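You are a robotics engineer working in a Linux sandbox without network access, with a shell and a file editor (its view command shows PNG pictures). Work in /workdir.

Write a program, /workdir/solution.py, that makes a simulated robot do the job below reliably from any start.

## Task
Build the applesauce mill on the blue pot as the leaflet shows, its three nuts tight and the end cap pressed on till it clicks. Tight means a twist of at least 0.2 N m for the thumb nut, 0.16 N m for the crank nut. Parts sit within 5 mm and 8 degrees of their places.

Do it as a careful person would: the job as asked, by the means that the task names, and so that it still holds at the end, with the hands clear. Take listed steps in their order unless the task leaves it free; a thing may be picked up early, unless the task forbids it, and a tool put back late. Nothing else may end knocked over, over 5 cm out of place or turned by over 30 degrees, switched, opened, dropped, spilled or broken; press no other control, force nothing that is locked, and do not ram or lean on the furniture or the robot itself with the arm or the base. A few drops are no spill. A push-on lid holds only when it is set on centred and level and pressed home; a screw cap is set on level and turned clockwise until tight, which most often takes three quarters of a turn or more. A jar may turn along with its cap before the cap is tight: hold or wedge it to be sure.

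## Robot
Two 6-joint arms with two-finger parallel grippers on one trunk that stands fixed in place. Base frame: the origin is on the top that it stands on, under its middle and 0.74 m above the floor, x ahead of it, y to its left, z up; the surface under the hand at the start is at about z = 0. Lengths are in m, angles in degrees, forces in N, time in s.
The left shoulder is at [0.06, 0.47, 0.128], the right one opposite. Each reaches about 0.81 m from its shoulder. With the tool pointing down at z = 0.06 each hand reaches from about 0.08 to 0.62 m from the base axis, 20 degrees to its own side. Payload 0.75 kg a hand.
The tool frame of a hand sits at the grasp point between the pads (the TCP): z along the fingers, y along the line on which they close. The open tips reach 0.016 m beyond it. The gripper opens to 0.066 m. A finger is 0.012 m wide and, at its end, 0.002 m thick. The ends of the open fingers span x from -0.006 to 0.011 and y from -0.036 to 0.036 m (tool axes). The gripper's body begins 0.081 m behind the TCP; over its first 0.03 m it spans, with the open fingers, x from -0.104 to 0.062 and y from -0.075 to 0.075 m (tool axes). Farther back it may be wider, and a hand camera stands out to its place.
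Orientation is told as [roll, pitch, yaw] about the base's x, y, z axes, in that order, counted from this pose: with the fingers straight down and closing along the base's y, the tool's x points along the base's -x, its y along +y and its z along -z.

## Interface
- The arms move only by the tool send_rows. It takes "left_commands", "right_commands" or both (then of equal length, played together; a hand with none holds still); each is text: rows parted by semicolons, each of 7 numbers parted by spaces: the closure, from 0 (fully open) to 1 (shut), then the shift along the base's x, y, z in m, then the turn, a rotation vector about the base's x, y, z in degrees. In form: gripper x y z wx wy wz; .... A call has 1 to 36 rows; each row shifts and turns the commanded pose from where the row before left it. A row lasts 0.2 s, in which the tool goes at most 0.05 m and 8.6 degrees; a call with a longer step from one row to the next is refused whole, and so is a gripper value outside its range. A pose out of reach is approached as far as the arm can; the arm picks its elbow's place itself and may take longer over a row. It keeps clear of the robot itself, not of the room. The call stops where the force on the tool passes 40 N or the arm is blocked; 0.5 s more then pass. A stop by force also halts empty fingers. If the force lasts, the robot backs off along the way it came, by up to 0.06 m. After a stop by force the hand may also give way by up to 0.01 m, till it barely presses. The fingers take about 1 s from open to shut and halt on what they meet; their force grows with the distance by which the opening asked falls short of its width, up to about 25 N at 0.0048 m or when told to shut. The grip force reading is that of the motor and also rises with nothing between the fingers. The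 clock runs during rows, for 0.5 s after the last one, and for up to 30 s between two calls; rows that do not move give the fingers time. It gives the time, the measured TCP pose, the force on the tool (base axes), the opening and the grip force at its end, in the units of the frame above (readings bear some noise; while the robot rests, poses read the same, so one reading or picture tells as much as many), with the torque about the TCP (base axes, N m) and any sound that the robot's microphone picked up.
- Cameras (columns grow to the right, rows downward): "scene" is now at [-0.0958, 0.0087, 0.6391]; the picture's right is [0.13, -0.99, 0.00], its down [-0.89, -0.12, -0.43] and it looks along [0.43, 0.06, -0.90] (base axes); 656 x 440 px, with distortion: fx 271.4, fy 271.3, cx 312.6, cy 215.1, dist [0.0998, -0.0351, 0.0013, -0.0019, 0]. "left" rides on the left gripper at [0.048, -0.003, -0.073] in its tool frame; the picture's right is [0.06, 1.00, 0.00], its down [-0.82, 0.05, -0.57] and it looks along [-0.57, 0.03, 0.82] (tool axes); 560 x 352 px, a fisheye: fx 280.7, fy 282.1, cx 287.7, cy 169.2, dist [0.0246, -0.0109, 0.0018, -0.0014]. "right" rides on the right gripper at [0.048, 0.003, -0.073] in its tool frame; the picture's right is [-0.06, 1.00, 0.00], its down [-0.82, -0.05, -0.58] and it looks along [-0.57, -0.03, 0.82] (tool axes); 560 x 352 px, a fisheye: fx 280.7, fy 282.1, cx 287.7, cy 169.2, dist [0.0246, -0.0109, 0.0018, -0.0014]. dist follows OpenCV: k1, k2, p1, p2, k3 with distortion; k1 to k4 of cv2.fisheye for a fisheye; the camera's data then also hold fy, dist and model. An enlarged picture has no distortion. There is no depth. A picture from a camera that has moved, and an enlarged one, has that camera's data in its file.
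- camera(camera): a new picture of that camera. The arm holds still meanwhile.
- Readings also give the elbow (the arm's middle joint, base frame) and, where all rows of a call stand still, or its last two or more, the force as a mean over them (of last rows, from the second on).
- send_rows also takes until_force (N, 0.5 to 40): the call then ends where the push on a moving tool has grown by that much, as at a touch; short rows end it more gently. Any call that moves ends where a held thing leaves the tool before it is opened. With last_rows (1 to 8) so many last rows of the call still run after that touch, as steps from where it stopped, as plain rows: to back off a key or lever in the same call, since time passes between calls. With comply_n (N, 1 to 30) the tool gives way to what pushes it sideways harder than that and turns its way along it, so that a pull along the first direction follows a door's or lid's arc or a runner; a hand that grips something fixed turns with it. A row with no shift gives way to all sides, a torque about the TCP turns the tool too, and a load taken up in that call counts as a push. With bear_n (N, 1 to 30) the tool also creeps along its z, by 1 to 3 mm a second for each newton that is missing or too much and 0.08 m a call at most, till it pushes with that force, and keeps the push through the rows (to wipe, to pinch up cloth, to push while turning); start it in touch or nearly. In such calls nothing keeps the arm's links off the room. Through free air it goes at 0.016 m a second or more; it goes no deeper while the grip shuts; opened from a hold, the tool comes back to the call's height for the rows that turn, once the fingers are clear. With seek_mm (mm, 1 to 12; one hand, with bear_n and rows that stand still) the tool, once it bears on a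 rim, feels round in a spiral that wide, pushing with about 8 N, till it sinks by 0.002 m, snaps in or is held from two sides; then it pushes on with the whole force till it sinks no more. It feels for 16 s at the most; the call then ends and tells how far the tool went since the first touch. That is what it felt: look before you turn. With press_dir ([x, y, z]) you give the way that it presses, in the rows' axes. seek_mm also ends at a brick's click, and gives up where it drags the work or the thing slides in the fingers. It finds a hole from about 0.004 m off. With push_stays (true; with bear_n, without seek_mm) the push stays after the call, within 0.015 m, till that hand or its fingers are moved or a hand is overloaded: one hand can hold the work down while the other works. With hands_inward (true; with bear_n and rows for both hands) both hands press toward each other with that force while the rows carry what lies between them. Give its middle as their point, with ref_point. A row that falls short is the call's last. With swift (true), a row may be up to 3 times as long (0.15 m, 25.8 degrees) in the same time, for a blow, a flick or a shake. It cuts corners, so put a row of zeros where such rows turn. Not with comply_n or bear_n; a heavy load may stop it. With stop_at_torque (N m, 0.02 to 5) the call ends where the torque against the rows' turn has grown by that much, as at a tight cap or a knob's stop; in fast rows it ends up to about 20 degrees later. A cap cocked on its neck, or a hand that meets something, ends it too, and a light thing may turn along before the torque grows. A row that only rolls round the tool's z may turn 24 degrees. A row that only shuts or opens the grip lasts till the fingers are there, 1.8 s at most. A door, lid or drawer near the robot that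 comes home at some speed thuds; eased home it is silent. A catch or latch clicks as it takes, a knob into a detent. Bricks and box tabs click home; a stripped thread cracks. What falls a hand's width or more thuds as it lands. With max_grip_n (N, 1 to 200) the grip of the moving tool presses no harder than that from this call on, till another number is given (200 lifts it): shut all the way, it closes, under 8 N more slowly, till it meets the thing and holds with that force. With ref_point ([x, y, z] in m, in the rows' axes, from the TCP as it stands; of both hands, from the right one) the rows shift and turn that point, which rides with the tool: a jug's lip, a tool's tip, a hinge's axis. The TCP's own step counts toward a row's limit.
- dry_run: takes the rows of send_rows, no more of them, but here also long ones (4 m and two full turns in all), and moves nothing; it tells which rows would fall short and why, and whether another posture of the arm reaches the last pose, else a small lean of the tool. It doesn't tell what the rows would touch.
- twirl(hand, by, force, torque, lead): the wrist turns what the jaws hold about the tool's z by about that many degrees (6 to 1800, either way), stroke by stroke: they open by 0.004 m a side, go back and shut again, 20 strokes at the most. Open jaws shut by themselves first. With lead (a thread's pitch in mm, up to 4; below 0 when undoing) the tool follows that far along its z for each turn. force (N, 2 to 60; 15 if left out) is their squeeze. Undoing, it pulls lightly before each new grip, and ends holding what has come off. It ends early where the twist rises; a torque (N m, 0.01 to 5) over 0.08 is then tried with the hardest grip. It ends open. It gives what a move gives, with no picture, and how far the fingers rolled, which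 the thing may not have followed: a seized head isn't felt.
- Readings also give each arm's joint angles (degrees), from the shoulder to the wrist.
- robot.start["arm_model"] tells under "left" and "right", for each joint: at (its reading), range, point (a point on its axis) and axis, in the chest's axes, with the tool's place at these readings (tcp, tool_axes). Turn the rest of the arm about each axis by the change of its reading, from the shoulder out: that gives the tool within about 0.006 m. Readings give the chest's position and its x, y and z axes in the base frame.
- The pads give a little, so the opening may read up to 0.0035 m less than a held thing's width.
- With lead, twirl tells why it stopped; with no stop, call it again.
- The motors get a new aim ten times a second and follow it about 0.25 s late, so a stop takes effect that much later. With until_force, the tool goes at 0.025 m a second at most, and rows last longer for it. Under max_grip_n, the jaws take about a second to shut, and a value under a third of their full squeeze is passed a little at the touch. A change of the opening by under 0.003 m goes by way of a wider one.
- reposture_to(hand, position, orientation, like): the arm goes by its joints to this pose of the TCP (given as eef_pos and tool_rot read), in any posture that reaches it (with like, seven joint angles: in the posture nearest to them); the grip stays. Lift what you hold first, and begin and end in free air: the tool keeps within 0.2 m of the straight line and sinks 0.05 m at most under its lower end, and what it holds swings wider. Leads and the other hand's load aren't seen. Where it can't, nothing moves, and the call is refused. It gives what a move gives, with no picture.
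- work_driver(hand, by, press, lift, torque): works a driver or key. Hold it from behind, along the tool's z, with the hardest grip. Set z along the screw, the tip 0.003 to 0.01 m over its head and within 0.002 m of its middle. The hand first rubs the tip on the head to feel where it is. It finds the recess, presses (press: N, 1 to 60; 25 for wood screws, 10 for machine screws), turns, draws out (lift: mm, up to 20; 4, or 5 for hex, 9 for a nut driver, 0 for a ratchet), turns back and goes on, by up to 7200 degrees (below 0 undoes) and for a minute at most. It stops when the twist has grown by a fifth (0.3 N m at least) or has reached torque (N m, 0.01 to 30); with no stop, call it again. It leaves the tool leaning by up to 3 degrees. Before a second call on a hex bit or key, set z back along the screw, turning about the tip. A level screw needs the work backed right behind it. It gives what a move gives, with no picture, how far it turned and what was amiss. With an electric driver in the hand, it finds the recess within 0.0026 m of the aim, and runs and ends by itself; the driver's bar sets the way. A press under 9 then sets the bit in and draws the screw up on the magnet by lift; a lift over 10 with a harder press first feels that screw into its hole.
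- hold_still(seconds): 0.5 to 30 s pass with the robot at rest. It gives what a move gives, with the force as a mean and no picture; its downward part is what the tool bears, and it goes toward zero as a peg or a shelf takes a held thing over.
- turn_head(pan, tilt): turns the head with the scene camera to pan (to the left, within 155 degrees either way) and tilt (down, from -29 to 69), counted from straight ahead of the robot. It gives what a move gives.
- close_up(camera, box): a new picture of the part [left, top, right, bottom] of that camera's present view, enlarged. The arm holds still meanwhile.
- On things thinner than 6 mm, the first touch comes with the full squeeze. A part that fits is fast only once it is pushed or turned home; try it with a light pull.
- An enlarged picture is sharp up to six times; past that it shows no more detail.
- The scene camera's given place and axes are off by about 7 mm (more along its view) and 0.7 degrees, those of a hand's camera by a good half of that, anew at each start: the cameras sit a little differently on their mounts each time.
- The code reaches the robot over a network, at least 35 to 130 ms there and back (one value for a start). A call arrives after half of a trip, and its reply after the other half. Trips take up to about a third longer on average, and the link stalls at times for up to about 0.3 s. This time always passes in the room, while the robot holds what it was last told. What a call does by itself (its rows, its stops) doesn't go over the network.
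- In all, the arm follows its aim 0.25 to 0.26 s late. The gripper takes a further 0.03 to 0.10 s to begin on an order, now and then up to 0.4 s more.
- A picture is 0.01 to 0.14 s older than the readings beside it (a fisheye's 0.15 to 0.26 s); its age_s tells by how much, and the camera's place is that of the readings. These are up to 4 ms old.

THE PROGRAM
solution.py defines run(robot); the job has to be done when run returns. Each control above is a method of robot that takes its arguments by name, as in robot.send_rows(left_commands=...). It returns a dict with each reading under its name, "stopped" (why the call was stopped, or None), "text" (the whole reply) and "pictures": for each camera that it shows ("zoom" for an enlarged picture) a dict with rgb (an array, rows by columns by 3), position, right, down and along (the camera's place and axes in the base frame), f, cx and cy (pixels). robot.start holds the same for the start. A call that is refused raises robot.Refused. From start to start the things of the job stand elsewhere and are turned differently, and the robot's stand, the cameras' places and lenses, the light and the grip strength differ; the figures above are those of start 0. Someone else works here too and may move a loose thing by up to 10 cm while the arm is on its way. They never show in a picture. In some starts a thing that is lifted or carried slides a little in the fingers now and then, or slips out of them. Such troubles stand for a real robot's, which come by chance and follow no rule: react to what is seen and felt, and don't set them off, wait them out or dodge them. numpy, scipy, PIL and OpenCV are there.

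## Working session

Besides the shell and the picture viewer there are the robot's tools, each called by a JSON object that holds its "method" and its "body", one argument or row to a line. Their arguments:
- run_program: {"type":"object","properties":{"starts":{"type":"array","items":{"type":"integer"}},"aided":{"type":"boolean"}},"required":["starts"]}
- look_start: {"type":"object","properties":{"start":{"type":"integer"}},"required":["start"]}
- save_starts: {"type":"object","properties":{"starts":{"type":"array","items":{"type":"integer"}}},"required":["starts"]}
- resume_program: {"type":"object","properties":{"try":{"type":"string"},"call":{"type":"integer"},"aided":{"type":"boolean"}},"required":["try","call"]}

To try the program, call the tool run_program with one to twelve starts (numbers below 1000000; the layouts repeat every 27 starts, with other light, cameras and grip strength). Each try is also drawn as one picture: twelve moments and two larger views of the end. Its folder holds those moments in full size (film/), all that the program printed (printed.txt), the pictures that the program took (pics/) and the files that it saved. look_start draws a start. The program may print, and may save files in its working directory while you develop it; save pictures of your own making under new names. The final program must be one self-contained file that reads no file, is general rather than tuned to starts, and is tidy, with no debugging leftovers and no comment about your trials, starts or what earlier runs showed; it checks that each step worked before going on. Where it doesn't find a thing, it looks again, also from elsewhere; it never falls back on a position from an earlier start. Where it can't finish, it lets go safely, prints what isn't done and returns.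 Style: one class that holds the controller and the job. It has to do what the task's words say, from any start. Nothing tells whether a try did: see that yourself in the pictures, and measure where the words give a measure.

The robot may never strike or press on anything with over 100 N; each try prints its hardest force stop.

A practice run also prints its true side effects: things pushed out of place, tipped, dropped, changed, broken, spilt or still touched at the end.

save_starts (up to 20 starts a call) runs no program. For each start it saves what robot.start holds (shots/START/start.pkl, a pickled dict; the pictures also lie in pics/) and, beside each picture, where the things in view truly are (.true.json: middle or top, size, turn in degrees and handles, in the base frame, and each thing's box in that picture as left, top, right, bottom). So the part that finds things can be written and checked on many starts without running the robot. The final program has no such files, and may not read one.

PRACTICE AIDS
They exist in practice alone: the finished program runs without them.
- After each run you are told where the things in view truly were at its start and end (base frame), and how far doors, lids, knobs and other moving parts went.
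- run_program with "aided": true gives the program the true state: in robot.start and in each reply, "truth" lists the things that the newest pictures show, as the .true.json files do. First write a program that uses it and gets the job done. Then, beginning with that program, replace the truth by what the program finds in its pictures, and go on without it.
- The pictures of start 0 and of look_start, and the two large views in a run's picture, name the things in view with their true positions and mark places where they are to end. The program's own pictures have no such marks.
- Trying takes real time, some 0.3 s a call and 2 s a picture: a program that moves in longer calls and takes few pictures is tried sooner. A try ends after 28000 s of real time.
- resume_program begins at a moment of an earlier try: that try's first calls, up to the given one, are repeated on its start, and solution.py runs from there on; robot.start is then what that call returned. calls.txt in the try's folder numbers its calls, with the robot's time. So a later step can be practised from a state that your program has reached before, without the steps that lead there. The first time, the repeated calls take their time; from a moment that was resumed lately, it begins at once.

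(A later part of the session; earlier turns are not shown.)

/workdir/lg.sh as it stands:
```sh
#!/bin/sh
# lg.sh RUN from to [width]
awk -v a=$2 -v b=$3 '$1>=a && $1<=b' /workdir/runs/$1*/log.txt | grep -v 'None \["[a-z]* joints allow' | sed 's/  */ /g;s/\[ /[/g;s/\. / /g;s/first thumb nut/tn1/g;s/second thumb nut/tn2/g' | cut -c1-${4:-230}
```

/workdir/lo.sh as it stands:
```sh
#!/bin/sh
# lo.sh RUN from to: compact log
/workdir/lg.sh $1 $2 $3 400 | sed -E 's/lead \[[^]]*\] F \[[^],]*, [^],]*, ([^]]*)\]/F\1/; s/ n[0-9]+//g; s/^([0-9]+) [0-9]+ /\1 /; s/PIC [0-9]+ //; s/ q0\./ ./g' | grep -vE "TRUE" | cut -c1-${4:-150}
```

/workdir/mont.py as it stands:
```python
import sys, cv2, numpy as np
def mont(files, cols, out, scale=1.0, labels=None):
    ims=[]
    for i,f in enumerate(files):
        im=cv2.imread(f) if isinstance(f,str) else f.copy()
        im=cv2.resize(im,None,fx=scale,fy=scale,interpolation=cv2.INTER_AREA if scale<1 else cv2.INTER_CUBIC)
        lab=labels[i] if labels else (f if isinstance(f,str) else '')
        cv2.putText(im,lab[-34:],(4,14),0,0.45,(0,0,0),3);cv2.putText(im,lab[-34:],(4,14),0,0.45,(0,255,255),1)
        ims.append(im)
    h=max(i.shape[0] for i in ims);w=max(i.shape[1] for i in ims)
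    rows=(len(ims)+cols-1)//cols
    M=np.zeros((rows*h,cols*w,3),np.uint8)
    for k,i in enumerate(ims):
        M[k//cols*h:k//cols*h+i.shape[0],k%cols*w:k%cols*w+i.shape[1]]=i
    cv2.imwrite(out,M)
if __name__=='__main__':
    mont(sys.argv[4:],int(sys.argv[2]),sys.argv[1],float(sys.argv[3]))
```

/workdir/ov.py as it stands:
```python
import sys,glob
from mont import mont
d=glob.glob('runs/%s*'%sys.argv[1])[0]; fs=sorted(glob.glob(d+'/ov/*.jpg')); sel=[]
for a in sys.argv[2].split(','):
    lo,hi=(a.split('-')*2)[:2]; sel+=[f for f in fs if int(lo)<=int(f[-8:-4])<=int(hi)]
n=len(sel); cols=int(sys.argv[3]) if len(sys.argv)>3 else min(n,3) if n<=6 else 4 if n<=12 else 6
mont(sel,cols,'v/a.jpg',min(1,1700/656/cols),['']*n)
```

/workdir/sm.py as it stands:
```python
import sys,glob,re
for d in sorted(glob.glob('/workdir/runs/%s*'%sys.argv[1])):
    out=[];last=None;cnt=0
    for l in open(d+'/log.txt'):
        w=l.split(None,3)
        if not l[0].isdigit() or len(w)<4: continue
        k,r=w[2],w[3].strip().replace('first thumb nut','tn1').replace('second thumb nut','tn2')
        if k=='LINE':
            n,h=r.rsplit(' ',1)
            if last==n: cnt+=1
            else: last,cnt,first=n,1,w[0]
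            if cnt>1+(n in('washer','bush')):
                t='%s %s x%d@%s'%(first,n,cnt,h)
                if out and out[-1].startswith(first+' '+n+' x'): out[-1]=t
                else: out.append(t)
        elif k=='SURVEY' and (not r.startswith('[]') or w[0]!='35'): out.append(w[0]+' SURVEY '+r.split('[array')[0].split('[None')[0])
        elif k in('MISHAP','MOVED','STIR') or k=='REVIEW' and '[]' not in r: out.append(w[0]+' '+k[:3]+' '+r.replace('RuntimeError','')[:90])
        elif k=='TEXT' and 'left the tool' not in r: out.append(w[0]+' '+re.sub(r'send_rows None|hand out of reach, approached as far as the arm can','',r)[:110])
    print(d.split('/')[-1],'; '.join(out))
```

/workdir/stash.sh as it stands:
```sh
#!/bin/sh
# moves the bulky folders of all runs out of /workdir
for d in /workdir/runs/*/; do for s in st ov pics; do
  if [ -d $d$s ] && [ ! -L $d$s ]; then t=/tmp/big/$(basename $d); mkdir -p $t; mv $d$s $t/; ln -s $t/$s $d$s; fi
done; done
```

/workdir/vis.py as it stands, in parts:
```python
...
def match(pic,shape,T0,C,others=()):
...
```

{"method": "run_program", "body": {
  "starts": [271,275,281,282,283,284,285,286,287,288,289,290],
  "aided": true
}}

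```text
start 271: the program ran to its end; ended at 1530 s after 1051 calls; force stops 0; side effects: none; picture: runs/038_start271/film.png
truly, at the start (base frame, m): enamel pot middle [0.291, 0.126, 0.04], turned -89.0 degrees; pot collar middle [0.272, -0.102, 0.009], turned -94.0 degrees; mill bowl middle [0.381, 0.364, 0.051], turned -90.0 degrees; sieve disc middle [0.227, 0.315, 0.011], turned -79.0 degrees; spindle middle [0.417, -0.282, 0.06], turned -100.0 degrees; sweep paddle middle [0.232, -0.271, 0.02], turned 121.0 degrees; spring middle [0.354, -0.226, 0.012], turned 2.0 degrees; thrust washer middle [0.101, 0.342, 0.004], turned -151.0 degrees; bridge bar middle [0.558, -0.174, 0.005], turned 0.0 degrees; bearing bush middle [0.191, 0.402, 0.009], turned 162.0 degrees; crank middle [0.465, -0.109, 0.025], turned 0.0 degrees; wooden grip middle [0.047, -0.192, 0.016], turned 3.0 degrees; thumb nut middle [0.09, 0.147, 0.007], turned -8.0 degrees; thumb nut middle [0.414, 0.162, 0.007], turned 143.0 degrees; crank nut middle [0.434, -0.373, 0.008], turned -68.0 degrees; end cap middle [0.108, -0.077, 0.008], turned -160.0 degrees
truly, at the end (base frame, m): enamel pot middle [0.291, 0.126, 0.04], turned -89.0 degrees; pot collar middle [0.293, 0.125, 0.083], turned -31.0 degrees; mill bowl middle [0.294, 0.124, 0.125], turned -89.0 degrees; sieve disc middle [0.294, 0.122, 0.089], turned -51.0 degrees; spindle middle [0.293, 0.123, 0.139], turned -96.0 degrees; sweep paddle middle [0.293, 0.122, 0.102], turned 83.0 degrees; spring middle [0.293, 0.122, 0.134], turned 71.0 degrees; thrust washer middle [0.293, 0.123, 0.149], turned -155.0 degrees; bridge bar middle [0.293, 0.123, 0.158], turned 91.0 degrees; bearing bush middle [0.292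, 0.124, 0.163], turned 148.0 degrees; crank middle [0.291, 0.156, 0.196], turned 91.0 degrees; wooden grip middle [0.289, 0.187, 0.194], turned 17.0 degrees; thumb nut middle [0.291, 0.214, 0.17], turned 67.0 degrees; thumb nut middle [0.296, 0.034, 0.17], turned -99.0 degrees; crank nut middle [0.292, 0.126, 0.19], turned -98.0 degrees; end cap middle [0.29, 0.188, 0.218], turned -125.0 degrees
The mill is built.

start 275: the program ran to its end; ended at 1541 s after 1040 calls; force stops 0; side effects: none; picture: runs/038_start275/film.png
truly, at the start (base frame, m): enamel pot middle [0.3, 0.083, 0.04], turned -81.0 degrees; pot collar middle [0.33, -0.142, 0.009], turned -88.0 degrees; mill bowl middle [0.445, 0.359, 0.051], turned -91.0 degrees; sieve disc middle [0.28, 0.481, 0.011], turned -119.0 degrees; spindle middle [0.498, -0.325, 0.06], turned -90.0 degrees; sweep paddle middle [0.089, -0.194, 0.02], turned -81.0 degrees; spring middle [0.208, -0.203, 0.012], turned 125.0 degrees; thrust washer middle [0.072, 0.261, 0.004], turned 158.0 degrees; bridge bar middle [0.478, -0.158, 0.005], turned -93.0 degrees; bearing bush middle [0.144, 0.161, 0.009], turned 136.0 degrees; crank middle [0.459, 0.043, 0.025], turned -175.0 degrees; wooden grip middle [0.68, -0.174, 0.016], turned -70.0 degrees; thumb nut middle [0.123, 0.293, 0.007], turned -131.0 degrees; thumb nut middle [0.258, 0.27, 0.007], turned 119.0 degrees; crank nut middle [0.621, -0.24, 0.008], turned 23.0 degrees; end cap middle [0.353, -0.281, 0.008], turned 65.0 degrees
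truly, at the end (base frame, m): enamel pot middle [0.301, 0.083, 0.04], turned -81.0 degrees; pot collar middle [0.302, 0.083, 0.083], turned -37.0 degrees; mill bowl middle [0.303, 0.082, 0.125], turned -86.0 degrees; sieve disc middle [0.304, 0.08, 0.089], turned -116.0 degrees; spindle middle [0.303, 0.081, 0.139], turned -179.0 degrees; sweep paddle middle [0.303, 0.08, 0.102], turned -91.0 degrees; spring middle [0.303, 0.081, 0.134], turned 88.0 degrees; thrust washer middle [0.302, 0.081, 0.149], turned 52.0 degrees; bridge bar middle [0.303, 0.081, 0.158], turned 94.0 degrees; bearing bush middle [0.302, 0.082, 0.163], turned 128.0 degrees; crank middle [0.299, 0.114, 0.196], turned 95.0 degrees; wooden grip middle [0.297, 0.144, 0.194], turned 40.0 degrees; thumb nut middle [0.297, 0.171, 0.17], turned -55.0 degrees; thumb nut middle [0.31, -0.008, 0.17], turned 125.0 degrees; crank nut middle [0.302, 0.083, 0.19], turned 157.0 degrees; end cap middle [0.297, 0.145, 0.218], turned 142.0 degrees
The mill is built.

start 281: the program ran to its end; ended at 1672 s after 1195 calls; force stops 0; side effects: none; picture: runs/038_start281/film.png
truly, at the start (base frame, m): enamel pot middle [0.364, 0.126, 0.04], turned -89.0 degrees; pot collar middle [0.27, -0.112, 0.009], turned -91.0 degrees; mill bowl middle [0.428, 0.424, 0.051], turned -82.0 degrees; sieve disc middle [0.2, 0.371, 0.011], turned -161.0 degrees; spindle middle [0.538, -0.277, 0.06], turned -95.0 degrees; sweep paddle middle [0.159, -0.267, 0.02], turned -1.0 degrees; spring middle [0.2, -0.341, 0.012], turned 49.0 degrees; thrust washer middle [0.206, 0.126, 0.004], turned -3.0 degrees; bridge bar middle [0.443, -0.12, 0.005], turned -89.0 degrees; bearing bush middle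 [0.218, 0.532, 0.009], turned 138.0 degrees; crank middle [0.504, -0.015, 0.025], turned 67.0 degrees; wooden grip middle [0.563, -0.117, 0.016], turned 100.0 degrees; thumb nut middle [0.233, 0.196, 0.007], turned -116.0 degrees; thumb nut middle [0.428, 0.265, 0.007], turned 1.0 degrees; crank nut middle [0.508, 0.118, 0.008], turned -147.0 degrees; end cap middle [0.397, -0.256, 0.008], turned -53.0 degrees
truly, at the end (base frame, m): enamel pot middle [0.364, 0.126, 0.04], turned -89.0 degrees; pot collar middle [0.366, 0.126, 0.083], turned -20.0 degrees; mill bowl middle [0.367, 0.125, 0.125], turned -94.0 degrees; sieve disc middle [0.367, 0.123, 0.089], turned -128.0 degrees; spindle middle [0.367, 0.125, 0.139], turned 86.0 degrees; sweep paddle middle [0.367, 0.124, 0.102], turned 87.0 degrees; spring middle [0.366, 0.124, 0.134], turned -151.0 degrees; thrust washer middle [0.367, 0.125, 0.149], turned -143.0 degrees; bridge bar middle [0.366, 0.125, 0.158], turned 86.0 degrees; bearing bush middle [0.367, 0.126, 0.163], turned 29.0 degrees; crank middle [0.369, 0.158, 0.195], turned 85.0 degrees; wooden grip middle [0.371, 0.188, 0.194], turned 153.0 degrees; thumb nut middle [0.373, 0.215, 0.17], turned 24.0 degrees; thumb nut middle [0.361, 0.035, 0.17], turned -97.0 degrees; crank nut middle [0.366, 0.127, 0.19], turned 10.0 degrees; end cap middle [0.371, 0.189, 0.218], turned 18.0 degrees
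The mill is built.

start 282: the program ran to its end; ended at 1516 s after 1109 calls; force stops 0; side effects: none; picture: runs/038_start282/film.png
truly, at the start (base frame, m): enamel pot middle [0.274, 0.068, 0.04], turned -87.0 degrees; pot collar middle [0.267, -0.151, 0.009], turned -93.0 degrees; mill bowl middle [0.385, 0.31, 0.051], turned -90.0 degrees; sieve disc middle [0.051, 0.179, 0.011], turned 171.0 degrees; spindle middle [0.413, -0.354, 0.06], turned -88.0 degrees; sweep paddle middle [0.259, -0.333, 0.02], turned -81.0 degrees; spring middle [0.352, -0.299, 0.012], turned 101.0 degrees; thrust washer middle [0.385, 0.456, 0.004], turned -117.0 degrees; bridge bar middle [0.442, -0.191, 0.005], turned -101.0 degrees; bearing bush middle [0.151, 0.088, 0.009], turned 7.0 degrees; crank middle [0.553, -0.354, 0.025], turned 156.0 degrees; wooden grip middle [0.173, -0.293, 0.016], turned 63.0 degrees; thumb nut middle [0.094, 0.339, 0.007], turned 141.0 degrees; thumb nut middle [0.153, 0.325, 0.007], turned -150.0 degrees; crank nut middle [0.408, 0.109, 0.008], turned 74.0 degrees; end cap middle [0.119, 0.007, 0.008], turned 143.0 degrees
truly, at the end (base frame, m): enamel pot middle [0.274, 0.068, 0.04], turned -87.0 degrees; pot collar middle [0.276, 0.068, 0.083], turned -122.0 degrees; mill bowl middle [0.278, 0.067, 0.125], turned -86.0 degrees; sieve disc middle [0.277, 0.065, 0.089], turned -92.0 degrees; spindle middle [0.277, 0.067, 0.139], turned -95.0 degrees; sweep paddle middle [0.278, 0.066, 0.102], turned -98.0 degrees; spring middle [0.277, 0.066, 0.134], turned 122.0 degrees; thrust washer middle [0.278, 0.067, 0.149], turned 122.0 degrees; bridge bar middle [0.277, 0.068, 0.158], turned -87.0 degrees; bearing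 bush middle [0.277, 0.068, 0.163], turned 127.0 degrees; crank middle [0.276, 0.101, 0.195], turned 92.0 degrees; wooden grip middle [0.275, 0.131, 0.194], turned 106.0 degrees; thumb nut middle [0.283, -0.023, 0.17], turned 83.0 degrees; thumb nut middle [0.272, 0.157, 0.17], turned -88.0 degrees; crank nut middle [0.277, 0.07, 0.19], turned -174.0 degrees; end cap middle [0.275, 0.133, 0.218], turned 116.0 degrees
The mill is built.

start 283: the program ran to its end; ended at 1619 s after 1109 calls; force stops 0; side effects: none; picture: runs/038_start283/film.png
truly, at the start (base frame, m): enamel pot middle [0.257, 0.079, 0.04], turned -90.0 degrees; pot collar middle [0.266, -0.145, 0.009], turned -90.0 degrees; mill bowl middle [0.377, 0.357, 0.051], turned -89.0 degrees; sieve disc middle [0.13, 0.311, 0.011], turned -54.0 degrees; spindle middle [0.393, -0.315, 0.06], turned -82.0 degrees; sweep paddle middle [0.258, -0.33, 0.02], turned -66.0 degrees; spring middle [0.439, -0.417, 0.012], turned -63.0 degrees; thrust washer middle [0.263, 0.244, 0.004], turned -171.0 degrees; bridge bar middle [0.39, -0.162, 0.005], turned -93.0 degrees; bearing bush middle [0.099, 0.019, 0.009], turned 93.0 degrees; crank middle [0.418, 0.039, 0.025], turned 78.0 degrees; wooden grip middle [0.447, -0.184, 0.016], turned 34.0 degrees; thumb nut middle [0.237, 0.472, 0.007], turned -77.0 degrees; thumb nut middle [0.239, 0.364, 0.007], turned 134.0 degrees; crank nut middle [0.538, -0.217, 0.008], turned 96.0 degrees; end cap middle [0.467, -0.329, 0.008], turned -108.0 degrees
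truly, at the end (base frame, m): enamel pot middle [0.254, 0.081, 0.04], turned -88.0 degrees; pot collar middle [0.255, 0.08, 0.083], turned -48.0 degrees; mill bowl middle [0.257, 0.08, 0.125], turned -96.0 degrees; sieve disc middle [0.257, 0.078, 0.089], turned 7.0 degrees; spindle middle [0.258, 0.079, 0.139], turned 73.0 degrees; sweep paddle middle [0.258, 0.078, 0.102], turned -109.0 degrees; spring middle [0.258, 0.079, 0.134], turned 67.0 degrees; thrust washer middle [0.258, 0.079, 0.149], turned 131.0 degrees; bridge bar middle [0.257, 0.079, 0.158], turned -96.0 degrees; bearing bush middle [0.258, 0.08, 0.163], turned 5.0 degrees; crank middle [0.264, 0.112, 0.196], turned 80.0 degrees; wooden grip middle [0.269, 0.142, 0.195], turned 104.0 degrees; thumb nut middle [0.247, -0.01, 0.17], turned -144.0 degrees; thumb nut middle [0.267, 0.169, 0.17], turned 149.0 degrees; crank nut middle [0.258, 0.081, 0.19], turned 163.0 degrees; end cap middle [0.269, 0.142, 0.219], turned 18.0 degrees
The mill is built.

start 284: the program ran to its end; ended at 1985 s after 1479 calls; force stops 0; side effects: none; picture: runs/038_start284/film.png
truly, at the start (base frame, m): enamel pot middle [0.348, 0.075, 0.04], turned -90.0 degrees; pot collar middle [0.324, -0.134, 0.009], turned -88.0 degrees; mill bowl middle [0.401, 0.381, 0.051], turned -86.0 degrees; sieve disc middle [0.197, 0.19, 0.011], turned -76.0 degrees; spindle middle [0.374, -0.288, 0.06], turned -90.0 degrees; sweep paddle middle [0.145, -0.287, 0.02], turned -176.0 degrees; spring middle [0.476, -0.35, 0.012], turned 16.0 degrees; thrust washer middle [0.097, 0.366, 0.004], turned 161.0 degrees; bridge bar middle [0.452, -0.166, 0.005], turned -94.0 degrees; bearing bush middle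 [0.261, 0.37, 0.009], turned -97.0 degrees; crank middle [0.511, -0.094, 0.025], turned -95.0 degrees; wooden grip middle [0.541, -0.323, 0.016], turned 140.0 degrees; thumb nut middle [0.252, 0.309, 0.007], turned -20.0 degrees; thumb nut middle [0.368, 0.241, 0.007], turned 163.0 degrees; crank nut middle [0.577, -0.192, 0.008], turned 62.0 degrees; end cap middle [0.43, -0.33, 0.008], turned -66.0 degrees
truly, at the end (base frame, m): enamel pot middle [0.349, 0.075, 0.04], turned -90.0 degrees; pot collar middle [0.351, 0.075, 0.083], turned -16.0 degrees; mill bowl middle [0.352, 0.074, 0.125], turned -92.0 degrees; sieve disc middle [0.352, 0.072, 0.089], turned 0.0 degrees; spindle middle [0.353, 0.074, 0.139], turned -99.0 degrees; sweep paddle middle [0.353, 0.072, 0.102], turned 80.0 degrees; spring middle [0.353, 0.073, 0.134], turned -55.0 degrees; thrust washer middle [0.353, 0.074, 0.149], turned 36.0 degrees; bridge bar middle [0.352, 0.074, 0.158], turned -92.0 degrees; bearing bush middle [0.353, 0.075, 0.163], turned -148.0 degrees; crank middle [0.354, 0.108, 0.195], turned 88.0 degrees; wooden grip middle [0.355, 0.138, 0.194], turned -165.0 degrees; thumb nut middle [0.355, 0.164, 0.17], turned 64.0 degrees; thumb nut middle [0.348, -0.016, 0.17], turned 76.0 degrees; crank nut middle [0.353, 0.077, 0.19], turned 119.0 degrees; end cap middle [0.355, 0.139, 0.218], turned 36.0 degrees
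The mill is built.

start 285: the program ran to its end; ended at 1528 s after 1006 calls; force stops 0; side effects: none; picture: runs/038_start285/film.png
truly, at the start (base frame, m): enamel pot middle [0.385, 0.141, 0.04], turned 159.0 degrees; pot collar middle [0.316, -0.095, 0.009], turned -90.0 degrees; mill bowl middle [0.44, 0.388, 0.051], turned -91.0 degrees; sieve disc middle [0.154, 0.324, 0.011], turned -86.0 degrees; spindle middle [0.533, -0.159, 0.06], turned -120.0 degrees; sweep paddle middle [0.232, -0.26, 0.02], turned -127.0 degrees; spring middle [0.368, -0.293, 0.012], turned -67.0 degrees; thrust washer middle [0.267, 0.384, 0.004], turned 109.0 degrees; bridge bar middle [0.446, -0.11, 0.005], turned -90.0 degrees; bearing bush middle [0.204, 0.424, 0.009], turned -41.0 degrees; crank middle [0.168, 0.149, 0.025], turned 3.0 degrees; wooden grip middle [0.497, -0.056, 0.016], turned 101.0 degrees; thumb nut middle [0.22, 0.528, 0.007], turned 111.0 degrees; thumb nut middle [0.274, 0.309, 0.007], turned 85.0 degrees; crank nut middle [0.448, -0.262, 0.008], turned -109.0 degrees; end cap middle [0.407, -0.326, 0.008], turned -97.0 degrees
truly, at the end (base frame, m): enamel pot middle [0.387, 0.141, 0.04], turned 158.0 degrees; pot collar middle [0.388, 0.141, 0.083], turned -7.0 degrees; mill bowl middle [0.388, 0.14, 0.125], turned 161.0 degrees; sieve disc middle [0.39, 0.139, 0.089], turned -127.0 degrees; spindle middle [0.389, 0.141, 0.139], turned -20.0 degrees; sweep paddle middle [0.39, 0.14, 0.102], turned -21.0 degrees; spring middle [0.389, 0.14, 0.134], turned -23.0 degrees; thrust washer middle [0.389, 0.141, 0.149], turned -168.0 degrees; bridge bar middle [0.388, 0.141, 0.158], turned -19.0 degrees; bearing bush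 middle [0.388, 0.142, 0.163], turned -98.0 degrees; crank middle [0.357, 0.154, 0.195], turned 160.0 degrees; wooden grip middle [0.329, 0.164, 0.194], turned 146.0 degrees; thumb nut middle [0.473, 0.11, 0.17], turned -48.0 degrees; thumb nut middle [0.303, 0.17, 0.17], turned -41.0 degrees; crank nut middle [0.387, 0.143, 0.19], turned 57.0 degrees; end cap middle [0.328, 0.164, 0.218], turned -71.0 degrees
The mill is built.

start 286: the program ran to its end; ended at 822 s after 617 calls; force stops 0; side effects: none; picture: runs/038_start286/film.png
truly, at the start (base frame, m): enamel pot middle [0.252, 0.06, 0.04], turned -12.0 degrees; pot collar middle [0.266, -0.145, 0.009], turned -90.0 degrees; mill bowl middle [0.379, 0.332, 0.051], turned -91.0 degrees; sieve disc middle [0.085, 0.269, 0.011], turned 99.0 degrees; spindle middle [0.475, -0.281, 0.06], turned -74.0 degrees; sweep paddle middle [0.261, -0.331, 0.02], turned -174.0 degrees; spring middle [0.403, -0.428, 0.012], turned 148.0 degrees; thrust washer middle [0.463, 0.48, 0.004], turned -105.0 degrees; bridge bar middle [0.391, -0.205, 0.005], turned -89.0 degrees; bearing bush middle [0.261, 0.22, 0.009], turned 22.0 degrees; crank middle [0.441, -0.102, 0.025], turned -95.0 degrees; wooden grip middle [0.543, -0.225, 0.016], turned 65.0 degrees; thumb nut middle [0.16, 0.371, 0.007], turned -168.0 degrees; thumb nut middle [0.228, 0.448, 0.007], turned 14.0 degrees; crank nut middle [0.147, -0.279, 0.008], turned -42.0 degrees; end cap middle [0.459, -0.379, 0.008], turned 106.0 degrees
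truly, at the end (base frame, m): enamel pot middle [0.252, 0.06, 0.04], turned -12.0 degrees; pot collar middle [0.251, 0.062, 0.083], turned -101.0 degrees; mill bowl middle [0.25, 0.063, 0.125], turned -155.0 degrees; sieve disc middle [0.249, 0.062, 0.089], turned 126.0 degrees; spindle middle [0.249, 0.062, 0.139], turned -36.0 degrees; sweep paddle middle [0.249, 0.062, 0.102], turned -36.0 degrees; spring middle [0.249, 0.062, 0.134], turned -88.0 degrees; thrust washer middle [0.249, 0.063, 0.149], turned 115.0 degrees; bridge bar middle [0.249, 0.062, 0.158], turned -155.0 degrees; bearing bush middle [0.261, 0.22, 0.009], turned 22.0 degrees; crank middle [0.441, -0.102, 0.025], turned -95.0 degrees; wooden grip middle [0.543, -0.225, 0.016], turned 65.0 degrees; thumb nut middle [0.331, 0.101, 0.17], turned 174.0 degrees; thumb nut middle [0.228, 0.448, 0.007], turned 14.0 degrees; crank nut middle [0.147, -0.279, 0.008], turned -42.0 degrees; end cap middle [0.459, -0.379, 0.008], turned 106.0 degrees
Not done: fit the second thumb nut; tighten the second thumb nut; line the bar up with the pot's handles; fit the bush; fit the crank; fit the crank nut; tighten the crank nut; line the crank up with the bar; fit the grip; fit the cap; press the cap on; leave the crank in line with the bar.

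start 287: the program ran to its end; ended at 1643 s after 1047 calls; force stops 0; side effects: none; picture: runs/038_start287/film.png
truly, at the start (base frame, m): enamel pot middle [0.321, 0.068, 0.04], turned -94.0 degrees; pot collar middle [0.299, -0.145, 0.009], turned -89.0 degrees; mill bowl middle [0.452, 0.434, 0.051], turned 104.0 degrees; sieve disc middle [0.137, 0.152, 0.011], turned 56.0 degrees; spindle middle [0.457, -0.336, 0.06], turned -93.0 degrees; sweep paddle middle [0.076, -0.228, 0.02], turned 92.0 degrees; spring middle [0.529, -0.36, 0.012], turned 141.0 degrees; thrust washer middle [0.413, 0.251, 0.004], turned 76.0 degrees; bridge bar middle [0.516, -0.248, 0.005], turned -4.0 degrees; bearing bush middle [0.364, 0.269, 0.009], turned 93.0 degrees; crank middle [0.463, 0.108, 0.025], turned -3.0 degrees; wooden grip middle [0.493, -0.109, 0.016], turned 66.0 degrees; thumb nut middle [0.283, 0.331, 0.007], turned 15.0 degrees; thumb nut middle [0.474, 0.236, 0.007], turned 109.0 degrees; crank nut middle [0.596, -0.332, 0.008], turned -167.0 degrees; end cap middle [0.102, -0.056, 0.008], turned 77.0 degrees
truly, at the end (base frame, m): enamel pot middle [0.321, 0.068, 0.04], turned -93.0 degrees; pot collar middle [0.322, 0.067, 0.083], turned -34.0 degrees; mill bowl middle [0.324, 0.067, 0.125], turned 85.0 degrees; sieve disc middle [0.323, 0.065, 0.089], turned 125.0 degrees; spindle middle [0.324, 0.067, 0.139], turned -97.0 degrees; sweep paddle middle [0.324, 0.066, 0.102], turned 83.0 degrees; spring middle [0.323, 0.067, 0.134], turned 117.0 degrees; thrust washer middle [0.323, 0.068, 0.149], turned -41.0 degrees; bridge bar middle [0.324, 0.067, 0.158], turned 85.0 degrees; bearing bush middle [0.324, 0.068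, 0.163], turned 96.0 degrees; crank middle [0.328, 0.1, 0.195], turned 82.0 degrees; wooden grip middle [0.332, 0.13, 0.194], turned 83.0 degrees; thumb nut middle [0.332, 0.156, 0.17], turned 37.0 degrees; thumb nut middle [0.315, -0.023, 0.17], turned 135.0 degrees; crank nut middle [0.324, 0.07, 0.19], turned 128.0 degrees; end cap middle [0.333, 0.132, 0.217], turned 87.0 degrees
The mill is built.

start 288: the program ran to its end; ended at 1586 s after 1090 calls; force stops 0; side effects: none; picture: runs/038_start288/film.png
truly, at the start (base frame, m): enamel pot middle [0.348, 0.163, 0.04], turned -90.0 degrees; pot collar middle [0.277, -0.089, 0.009], turned -88.0 degrees; mill bowl middle [0.443, 0.395, 0.051], turned -90.0 degrees; sieve disc middle [0.139, 0.185, 0.011], turned 16.0 degrees; spindle middle [0.467, -0.287, 0.06], turned -81.0 degrees; sweep paddle middle [0.265, -0.256, 0.02], turned -99.0 degrees; spring middle [0.397, -0.289, 0.012], turned 31.0 degrees; thrust washer middle [0.4, 0.537, 0.004], turned -141.0 degrees; bridge bar middle [0.403, -0.063, 0.005], turned -89.0 degrees; bearing bush middle [0.208, 0.277, 0.009], turned -57.0 degrees; crank middle [0.489, -0.081, 0.025], turned 85.0 degrees; wooden grip middle [0.537, -0.151, 0.016], turned -92.0 degrees; thumb nut middle [0.22, 0.454, 0.007], turned 62.0 degrees; thumb nut middle [0.468, 0.191, 0.007], turned -43.0 degrees; crank nut middle [0.485, 0.056, 0.008], turned -133.0 degrees; end cap middle [0.464, -0.185, 0.008], turned -100.0 degrees
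truly, at the end (base frame, m): enamel pot middle [0.348, 0.162, 0.04], turned -90.0 degrees; pot collar middle [0.349, 0.161, 0.083], turned -67.0 degrees; mill bowl middle [0.35, 0.16, 0.125], turned -94.0 degrees; sieve disc middle [0.35, 0.158, 0.089], turned 86.0 degrees; spindle middle [0.35, 0.16, 0.139], turned 172.0 degrees; sweep paddle middle [0.35, 0.159, 0.102], turned 84.0 degrees; spring middle [0.35, 0.159, 0.134], turned 168.0 degrees; thrust washer middle [0.35, 0.16, 0.149], turned -178.0 degrees; bridge bar middle [0.35, 0.16, 0.158], turned 86.0 degrees; bearing bush middle [0.35, 0.161, 0.163], turned -61.0 degrees; crank middle [0.352, 0.194, 0.195], turned 84.0 degrees; wooden grip middle [0.356, 0.224, 0.194], turned -42.0 degrees; thumb nut middle [0.357, 0.25, 0.17], turned 57.0 degrees; thumb nut middle [0.344, 0.07, 0.17], turned 74.0 degrees; crank nut middle [0.349, 0.163, 0.19], turned -59.0 degrees; end cap middle [0.355, 0.225, 0.218], turned -28.0 degrees
The mill is built.

start 289: the program ran to its end; ended at 1591 s after 1056 calls; force stops 0; side effects: none; picture: runs/038_start289/film.png
truly, at the start (base frame, m): enamel pot middle [0.334, 0.141, 0.04], turned -91.0 degrees; pot collar middle [0.25, -0.092, 0.009], turned -84.0 degrees; mill bowl middle [0.385, 0.434, 0.051], turned -98.0 degrees; sieve disc middle [0.121, 0.087, 0.011], turned 55.0 degrees; spindle middle [0.548, -0.186, 0.06], turned -90.0 degrees; sweep paddle middle [0.187, -0.282, 0.02], turned 117.0 degrees; spring middle [0.276, -0.325, 0.012], turned -146.0 degrees; thrust washer middle [0.043, 0.277, 0.004], turned 134.0 degrees; bridge bar middle [0.429, -0.116, 0.005], turned -101.0 degrees; bearing bush middle [0.191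, 0.417, 0.009], turned 74.0 degrees; crank middle [0.527, -0.28, 0.025], turned 166.0 degrees; wooden grip middle [0.403, -0.289, 0.016], turned -84.0 degrees; thumb nut middle [0.249, 0.508, 0.007], turned -120.0 degrees; thumb nut middle [0.249, 0.421, 0.007], turned -114.0 degrees; crank nut middle [0.457, 0.045, 0.008], turned 156.0 degrees; end cap middle [0.407, -0.367, 0.008], turned -22.0 degrees
truly, at the end (base frame, m): enamel pot middle [0.334, 0.14, 0.04], turned -91.0 degrees; pot collar middle [0.335, 0.139, 0.083], turned -41.0 degrees; mill bowl middle [0.335, 0.138, 0.125], turned -95.0 degrees; sieve disc middle [0.335, 0.136, 0.089], turned 139.0 degrees; spindle middle [0.335, 0.138, 0.139], turned 173.0 degrees; sweep paddle middle [0.335, 0.137, 0.102], turned 83.0 degrees; spring middle [0.336, 0.137, 0.134], turned 165.0 degrees; thrust washer middle [0.336, 0.138, 0.149], turned 106.0 degrees; bridge bar middle [0.335, 0.138, 0.158], turned 85.0 degrees; bearing bush middle [0.335, 0.139, 0.163], turned 6.0 degrees; crank middle [0.338, 0.171, 0.196], turned 85.0 degrees; wooden grip middle [0.341, 0.201, 0.194], turned -14.0 degrees; thumb nut middle [0.327, 0.049, 0.17], turned -156.0 degrees; thumb nut middle [0.343, 0.228, 0.17], turned -165.0 degrees; crank nut middle [0.335, 0.14, 0.19], turned 147.0 degrees; end cap middle [0.341, 0.202, 0.218], turned 63.0 degrees
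The mill is built.

start 290: the program ran to its end; ended at 1711 s after 1173 calls; force stops 0; side effects: none; picture: runs/038_start290/film.png
truly, at the start (base frame, m): enamel pot middle [0.377, 0.072, 0.04], turned 92.0 degrees; pot collar middle [0.177, -0.111, 0.009], turned -74.0 degrees; mill bowl middle [0.378, 0.342, 0.051], turned 88.0 degrees; sieve disc middle [0.139, 0.067, 0.011], turned 94.0 degrees; spindle middle [0.584, -0.244, 0.06], turned -96.0 degrees; sweep paddle middle [0.146, -0.318, 0.02], turned -36.0 degrees; spring middle [0.435, -0.404, 0.012], turned -114.0 degrees; thrust washer middle [0.166, 0.197, 0.004], turned 61.0 degrees; bridge bar middle [0.387, -0.193, 0.005], turned -88.0 degrees; bearing bush middle [0.209, 0.37, 0.009], turned 138.0 degrees; crank middle [0.45, -0.106, 0.025], turned -93.0 degrees; wooden grip middle [0.313, -0.382, 0.016], turned -115.0 degrees; thumb nut middle [0.088, 0.234, 0.007], turned 144.0 degrees; thumb nut middle [0.233, 0.192, 0.007], turned -53.0 degrees; crank nut middle [0.46, -0.343, 0.008], turned 142.0 degrees; end cap middle [0.363, -0.367, 0.008], turned -116.0 degrees
truly, at the end (base frame, m): enamel pot middle [0.378, 0.072, 0.04], turned 92.0 degrees; pot collar middle [0.38, 0.073, 0.083], turned -73.0 degrees; mill bowl middle [0.382, 0.073, 0.125], turned 91.0 degrees; sieve disc middle [0.382, 0.071, 0.089], turned 177.0 degrees; spindle middle [0.382, 0.072, 0.139], turned 177.0 degrees; sweep paddle middle [0.382, 0.072, 0.102], turned -95.0 degrees; spring middle [0.381, 0.072, 0.134], turned 178.0 degrees; thrust washer middle [0.382, 0.072, 0.149], turned -95.0 degrees; bridge bar middle [0.382, 0.072, 0.158], turned 91.0 degrees; bearing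 bush middle [0.382, 0.072, 0.163], turned 69.0 degrees; crank middle [0.383, 0.105, 0.196], turned 87.0 degrees; wooden grip middle [0.385, 0.135, 0.195], turned -106.0 degrees; thumb nut middle [0.379, 0.163, 0.17], turned -124.0 degrees; thumb nut middle [0.384, -0.017, 0.17], turned 141.0 degrees; crank nut middle [0.382, 0.074, 0.19], turned 120.0 degrees; end cap middle [0.385, 0.136, 0.219], turned -85.0 degrees
The mill is built.
```

```bash
cd /workdir && ./stash.sh; cp mill_037.py solution.py; python3 sm.py 038
```

```text
038_start271 45 SURVEY [] ; 1033  ['heard: snap']
038_start275 181 MOV paddle [0.089, -0.194, 0.02] [0.114, -0.121, 0.02] 0; 182 MIS ('the paddle is not where it was'); 687 STI True; 1034  ['heard: snap']
038_start281 674 MOV bush [0.218, 0.532, 0.009] [0.164, 0.531, 0.009] 0; 674  ["left : row 4 (row 4: the arm would meet the robot's body; short by 0.015 m and 0.0 degrees)"]; 675 MIS ('the bush is not where it was'); 791  ["left : row 1 (row 1: the arm would meet the robot's body; short by 0.003 m and 1.0 degrees)"]; 1189  ['heard: snap']
038_start282 1103  ['heard: snap']
038_start283 763 STI True; 1091  ['heard: snap']
038_start284 59 SURVEY [] ; 187 spindle x12@5.1; 294 MIS ('the spindle does not go onto its seat'); 187 spindle x22@5.5; 495 MOV spring [0.157, 0.071, 0.012] [0.231, 0.04, 0.012] 0; 496 MIS ('the spring is not where it was'); 671 washer x4@10; 941 MIS ('the tn2 is not between the fingers'); 972 MIS ('the tn2 is not between the fingers'); 1121 STI True; 1473  ['heard: snap']
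038_start285 986  ['heard: snap']
038_start286 36 SURVEY [] ; 491 MIS ('the tn2 is not where it was'); 513 MIS ('the tn2 is not where it was'); 535 MIS ('the tn2 is not where it was'); 557 MIS ('the tn2 is not where it was'); 580 MIS ('the tn2 is not where it was'); 601  ["left : row 4 (row 4: the arm would meet the robot's body; short by 0.013 m and 1.0 degrees)"]; 602 MIS ('the tn2 is not where it was')
038_start287 46 SURVEY [] ; 234 paddle x2@73.6; 709 STI True; 1040  ['heard: snap']
038_start288 45 SURVEY [] ; 48 MOV collar [0.277, -0.089, 0.009] [0.276, -0.034, 0.009] 0; 49 MIS ('the collar is not where it was'); 703 STI True; 723 MIS ('the crank is not in the fingers'); 725 MIS ('the left arm was stopped: stopped in row 1 (right hand): the held thing left the tool; t; 1084  ['heard: snap']
038_start289 1050  ['heard: snap']
038_start290 789  ["left : row 1 (row 1: the arm would meet the robot's body; short by 0.003 m and 1.0 degrees)"]; 1151  ['heard: snap']
```

```bash
cd /workdir && ./lo.sh 038_start286 478 515 200; python3 ov.py 038_start286 489-491,511-513 3
```

```text
478 roll 0 to -69 T 0.13 lead [-0 0.1 -0.1 0 0.2 1.1] 0.0232
479 roll 5 to -64 T 0.43 lead [-0 0.2 -0.1 0 0.3 1.8] 0.0232
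480 roll 0 to -64 T 0.34 lead [-0 0.2 -0.1 0 0.3 1.5] 0.0232
481 roll 0 to -64 T 0.34 lead [-0 0.2 -0.2 0 0.3 1.3] 0.0232
482 roll 0 to -64 T 0.29 lead [-0 0.2 -0.2 0 0.3 1.2] 0.0232
485 mv l 4 err [-0.7 0.3 -0.5] F-5.7 op 0.0403
486 left bar .88 s3.3; bowl .89 s3.3; tn1* .56 s2.1
486 DONE tight tn1
486 SAVE before tn2 wall 1131
487 PICK tn2 left tilt 0
488 mv l 15 err [0.4 1.8 0.9] F4.6 op 0.0659
489 left tn2 .59 s1.4
490 mv l 4 err [-1.1 -0 -1 ] F6.2 op 0.0379
491 left tn2! .40 s0.3
491 MISHAP RuntimeError('the tn2 is not where it was')
491 SAVE mishap 491 wall 1139
495 mv l 14 err [0.6 0.1 0.1] F-6.6 op 0.05
499 scene 
500 scene 
501 scene 
502 scene 
503 scene 
504 scene 
504 REVIEW 5s []
505 scene 
506 scene bar .88 s1.0; paddle .78 s3.7; spindle .60 s3.5; tn1 .68 s3.1; pot .75 s2.8; bowl .90 s4.8
506 SAVE before tn2 wall 1154
507 scene 
508 CLAIM tn2 [0.22 0.45] True .82 c0.00
508 scene tn2 .82 s0.7
509 PICK tn2 left tilt 0
510 mv l 12 err [-1.2 -0.8 0.5] F4.6 op 0.0659
511 left tn2 .58 s0.7
512 mv l 4 err [0.4 0.6 -1.1] F4.2 op 0.0379
513 left tn2! .40 s0.8
513 MISHAP RuntimeError('the tn2 is not where it was')
513 SAVE mishap 513 wall 1164
```

View /workdir/v/a.jpg

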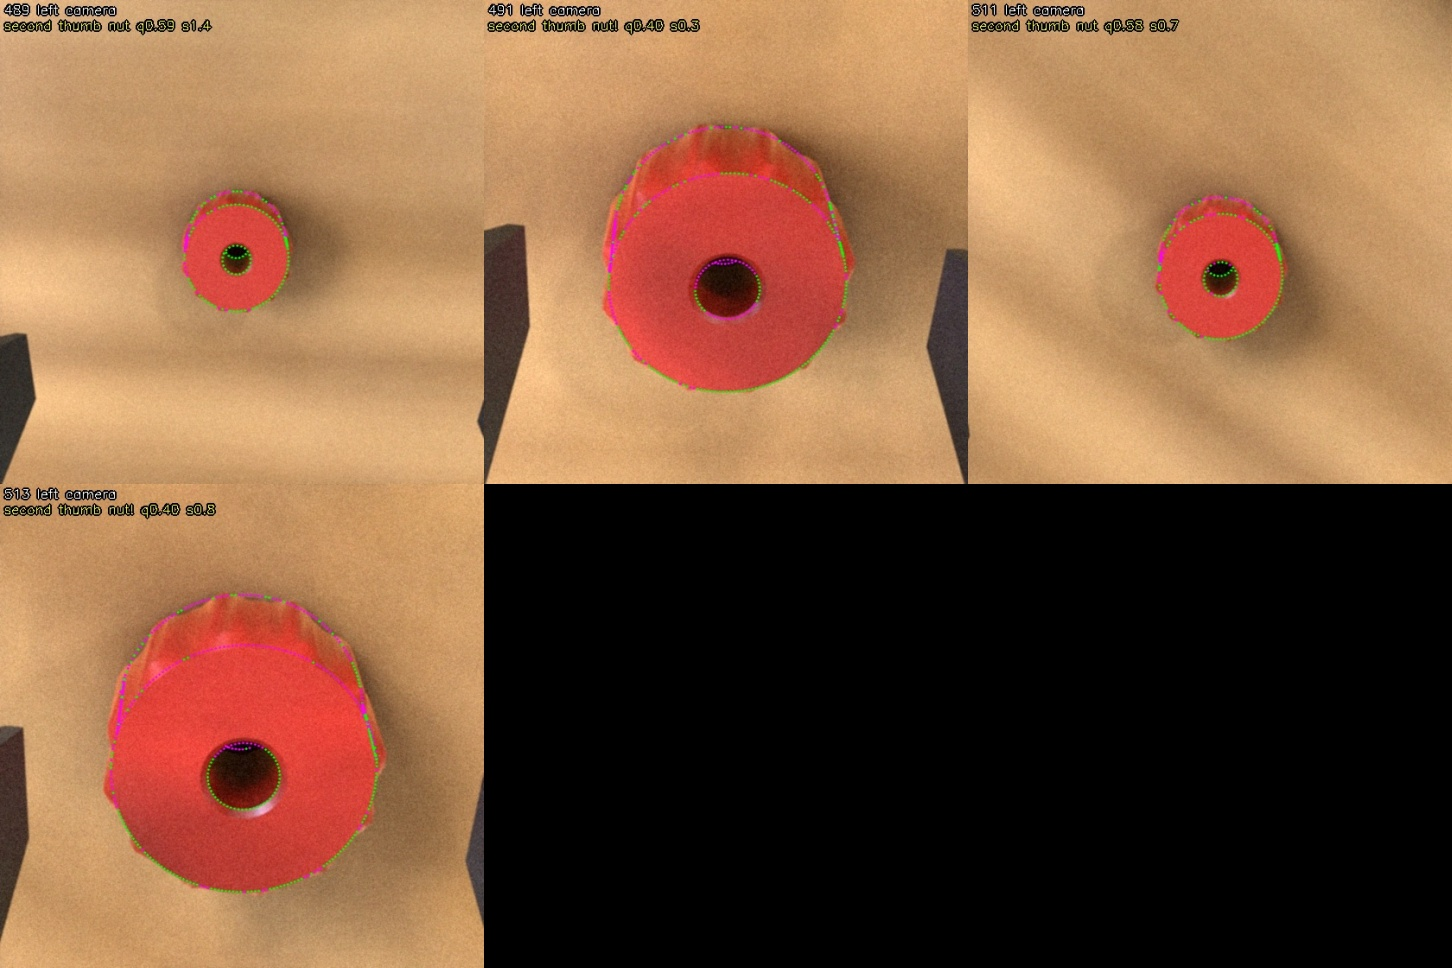

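```bash
cd /workdir && cat > qs.py <<'EOF'
import sys,glob,re,numpy as np,collections
Q=collections.defaultdict(list)
for d in sorted(glob.glob('/workdir/runs/%s*'%sys.argv[1])):
    for l in open(d+'/log.txt'):
        m=re.match(r'\d+ \d+  PIC (\d+) (\w+) +(.+)',l)
        if not m: continue
        p=m[3].split('; ')[-1]; k=re.match(r'(.+?)([!*]*) q([\d.]+) s([\d.]+) n(\d+)',p)
        if k: Q[k[1].replace('first ','').replace('second ',''),m[2]=='scene'].append((float(k[3]),d[-3:]+':'+m[1]))
for k,v in sorted(Q.items()):
    v.sort(); q=np.array([a for a,_ in v]); print(k,len(v),np.percentile(q,[2,10,50]).round(2),' '.join('%.2f@%s'%a for a in v[:4] if a[0]<.52))
EOF
python3 qs.py 038; ./lo.sh 038_start284 930 942 170;  ./lo.sh 038_start284 968 973 170
```

```text
('bar', False) 164 [0.74 0.79 0.85] 
('bar', True) 36 [0.82 0.84 0.88] 
('bowl', False) 84 [0.61 0.65 0.72] 
('bowl', True) 49 [0.72 0.74 0.78] 
('bush', False) 98 [0.62 0.69 0.77] 0.02@281:675
('bush', True) 34 [0.72 0.77 0.88] 
('cap', False) 100 [0.57 0.71 0.86] 0.14@284:44 0.40@287:1044
('cap', True) 19 [0.52 0.86 0.91] 0.33@284:33
('collar', False) 86 [0.67 0.74 0.79] 0.03@288:49
('collar', True) 37 [0.64 0.7  0.78] 
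('crank', False) 173 [0.49 0.59 0.73] 0.36@283:866 0.46@288:776 0.48@283:785 0.49@287:728
('crank', True) 38 [0.27 0.56 0.76] 0.26@287:36 0.28@287:34 0.37@287:35 0.38@288:742
('crank nut', False) 289 [0.46 0.5  0.59] 0.27@284:1235 0.31@271:809 0.39@289:818 0.40@281:921
('crank nut', True) 21 [0.66 0.67 0.75] 
('grip', False) 121 [0.58 0.63 0.71] 
('grip', True) 34 [0.67 0.74 0.8 ] 
('holder', True) 12 [0.71 0.74 0.78] 
('leaflet', True) 12 [0.82 0.85 0.93] 
('other leaflet', True) 12 [0.8  0.82 0.92] 
('paddle', False) 131 [0.64 0.68 0.76] 0.02@275:182
('paddle', True) 37 [0.66 0.69 0.78] 
('pot', True) 21 [0.35 0.58 0.78] 0.24@286:21
('sieve', False) 84 [0.63 0.7  0.77] 
('sieve', True) 36 [0.72 0.76 0.81] 
('spindle', False) 107 [0.46 0.49 0.57] 0.43@284:410 0.44@285:130 0.46@284:229 0.46@286:141
('spindle', True) 25 [0.44 0.47 0.63] 0.43@281:164 0.45@288:194 0.46@290:169 0.48@283:180
('spring', False) 138 [0.44 0.5  0.62] 0.00@284:496 0.42@275:254 0.43@282:254 0.45@283:283
('spring', True) 36 [0.66 0.72 0.79] 
('thumb nut', False) 427 [0.44 0.51 0.59] 0.38@286:557 0.39@284:941 0.39@284:972 0.40@286:491
('thumb nut', True) 56 [0.28 0.6  0.71] 0.28@271:28 0.28@288:29 0.29@271:29 0.31@288:28
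('washer', False) 103 [0.69 0.73 0.8 ] 0.16@284:681
('washer', True) 35 [0.76 0.8  0.85] 
932 roll -299 to -150 T -0.02 lead [0 0 0.6 -0 -0.6 -0.5] 0.0403
933 left bar .82 s2.4; bowl .77 s1.4; paddle .78 s1.4; tn2 .53 s2.9
934 mv l 1 err [-1.1 0.5 -0.1] F3.1 op 0.0403
935 mv l 1 err [0.8 0.1 -0 ] F0.8 op 0.0403
937 roll 300 to 151 T 0.01 lead [0.1 -0.1 0.2 -0.3 0.1 1 ] 0.0249
940 roll -299 to -150 T -0.06 lead [-0 -0.1 0.6 -0.1 -0.3 -0.8] 0.0407
941 left bar .83 s2.1; bowl .82 s1.5; paddle .80 s1.8; tn2! .39 s1.3
941 MISHAP RuntimeError('the tn2 is not between the fingers')
941 SAVE mishap 941 wall 1978
968 roll 300 to 151 T 0.03 lead [-0 0.2 -0.6 -0.2 0.4 0.7] 0.0235
971 roll -300 to -150 T 0.01 lead [0 0.3 -0.5 -0.1 0.3 -0.8] 0.0405
972 left bar .86 s4.1; bowl .80 s1.0; paddle .88 s0.9; tn2! .39 s1.2
972 MISHAP RuntimeError('the tn2 is not between the fingers')
972 SAVE mishap 972 wall 2040
```

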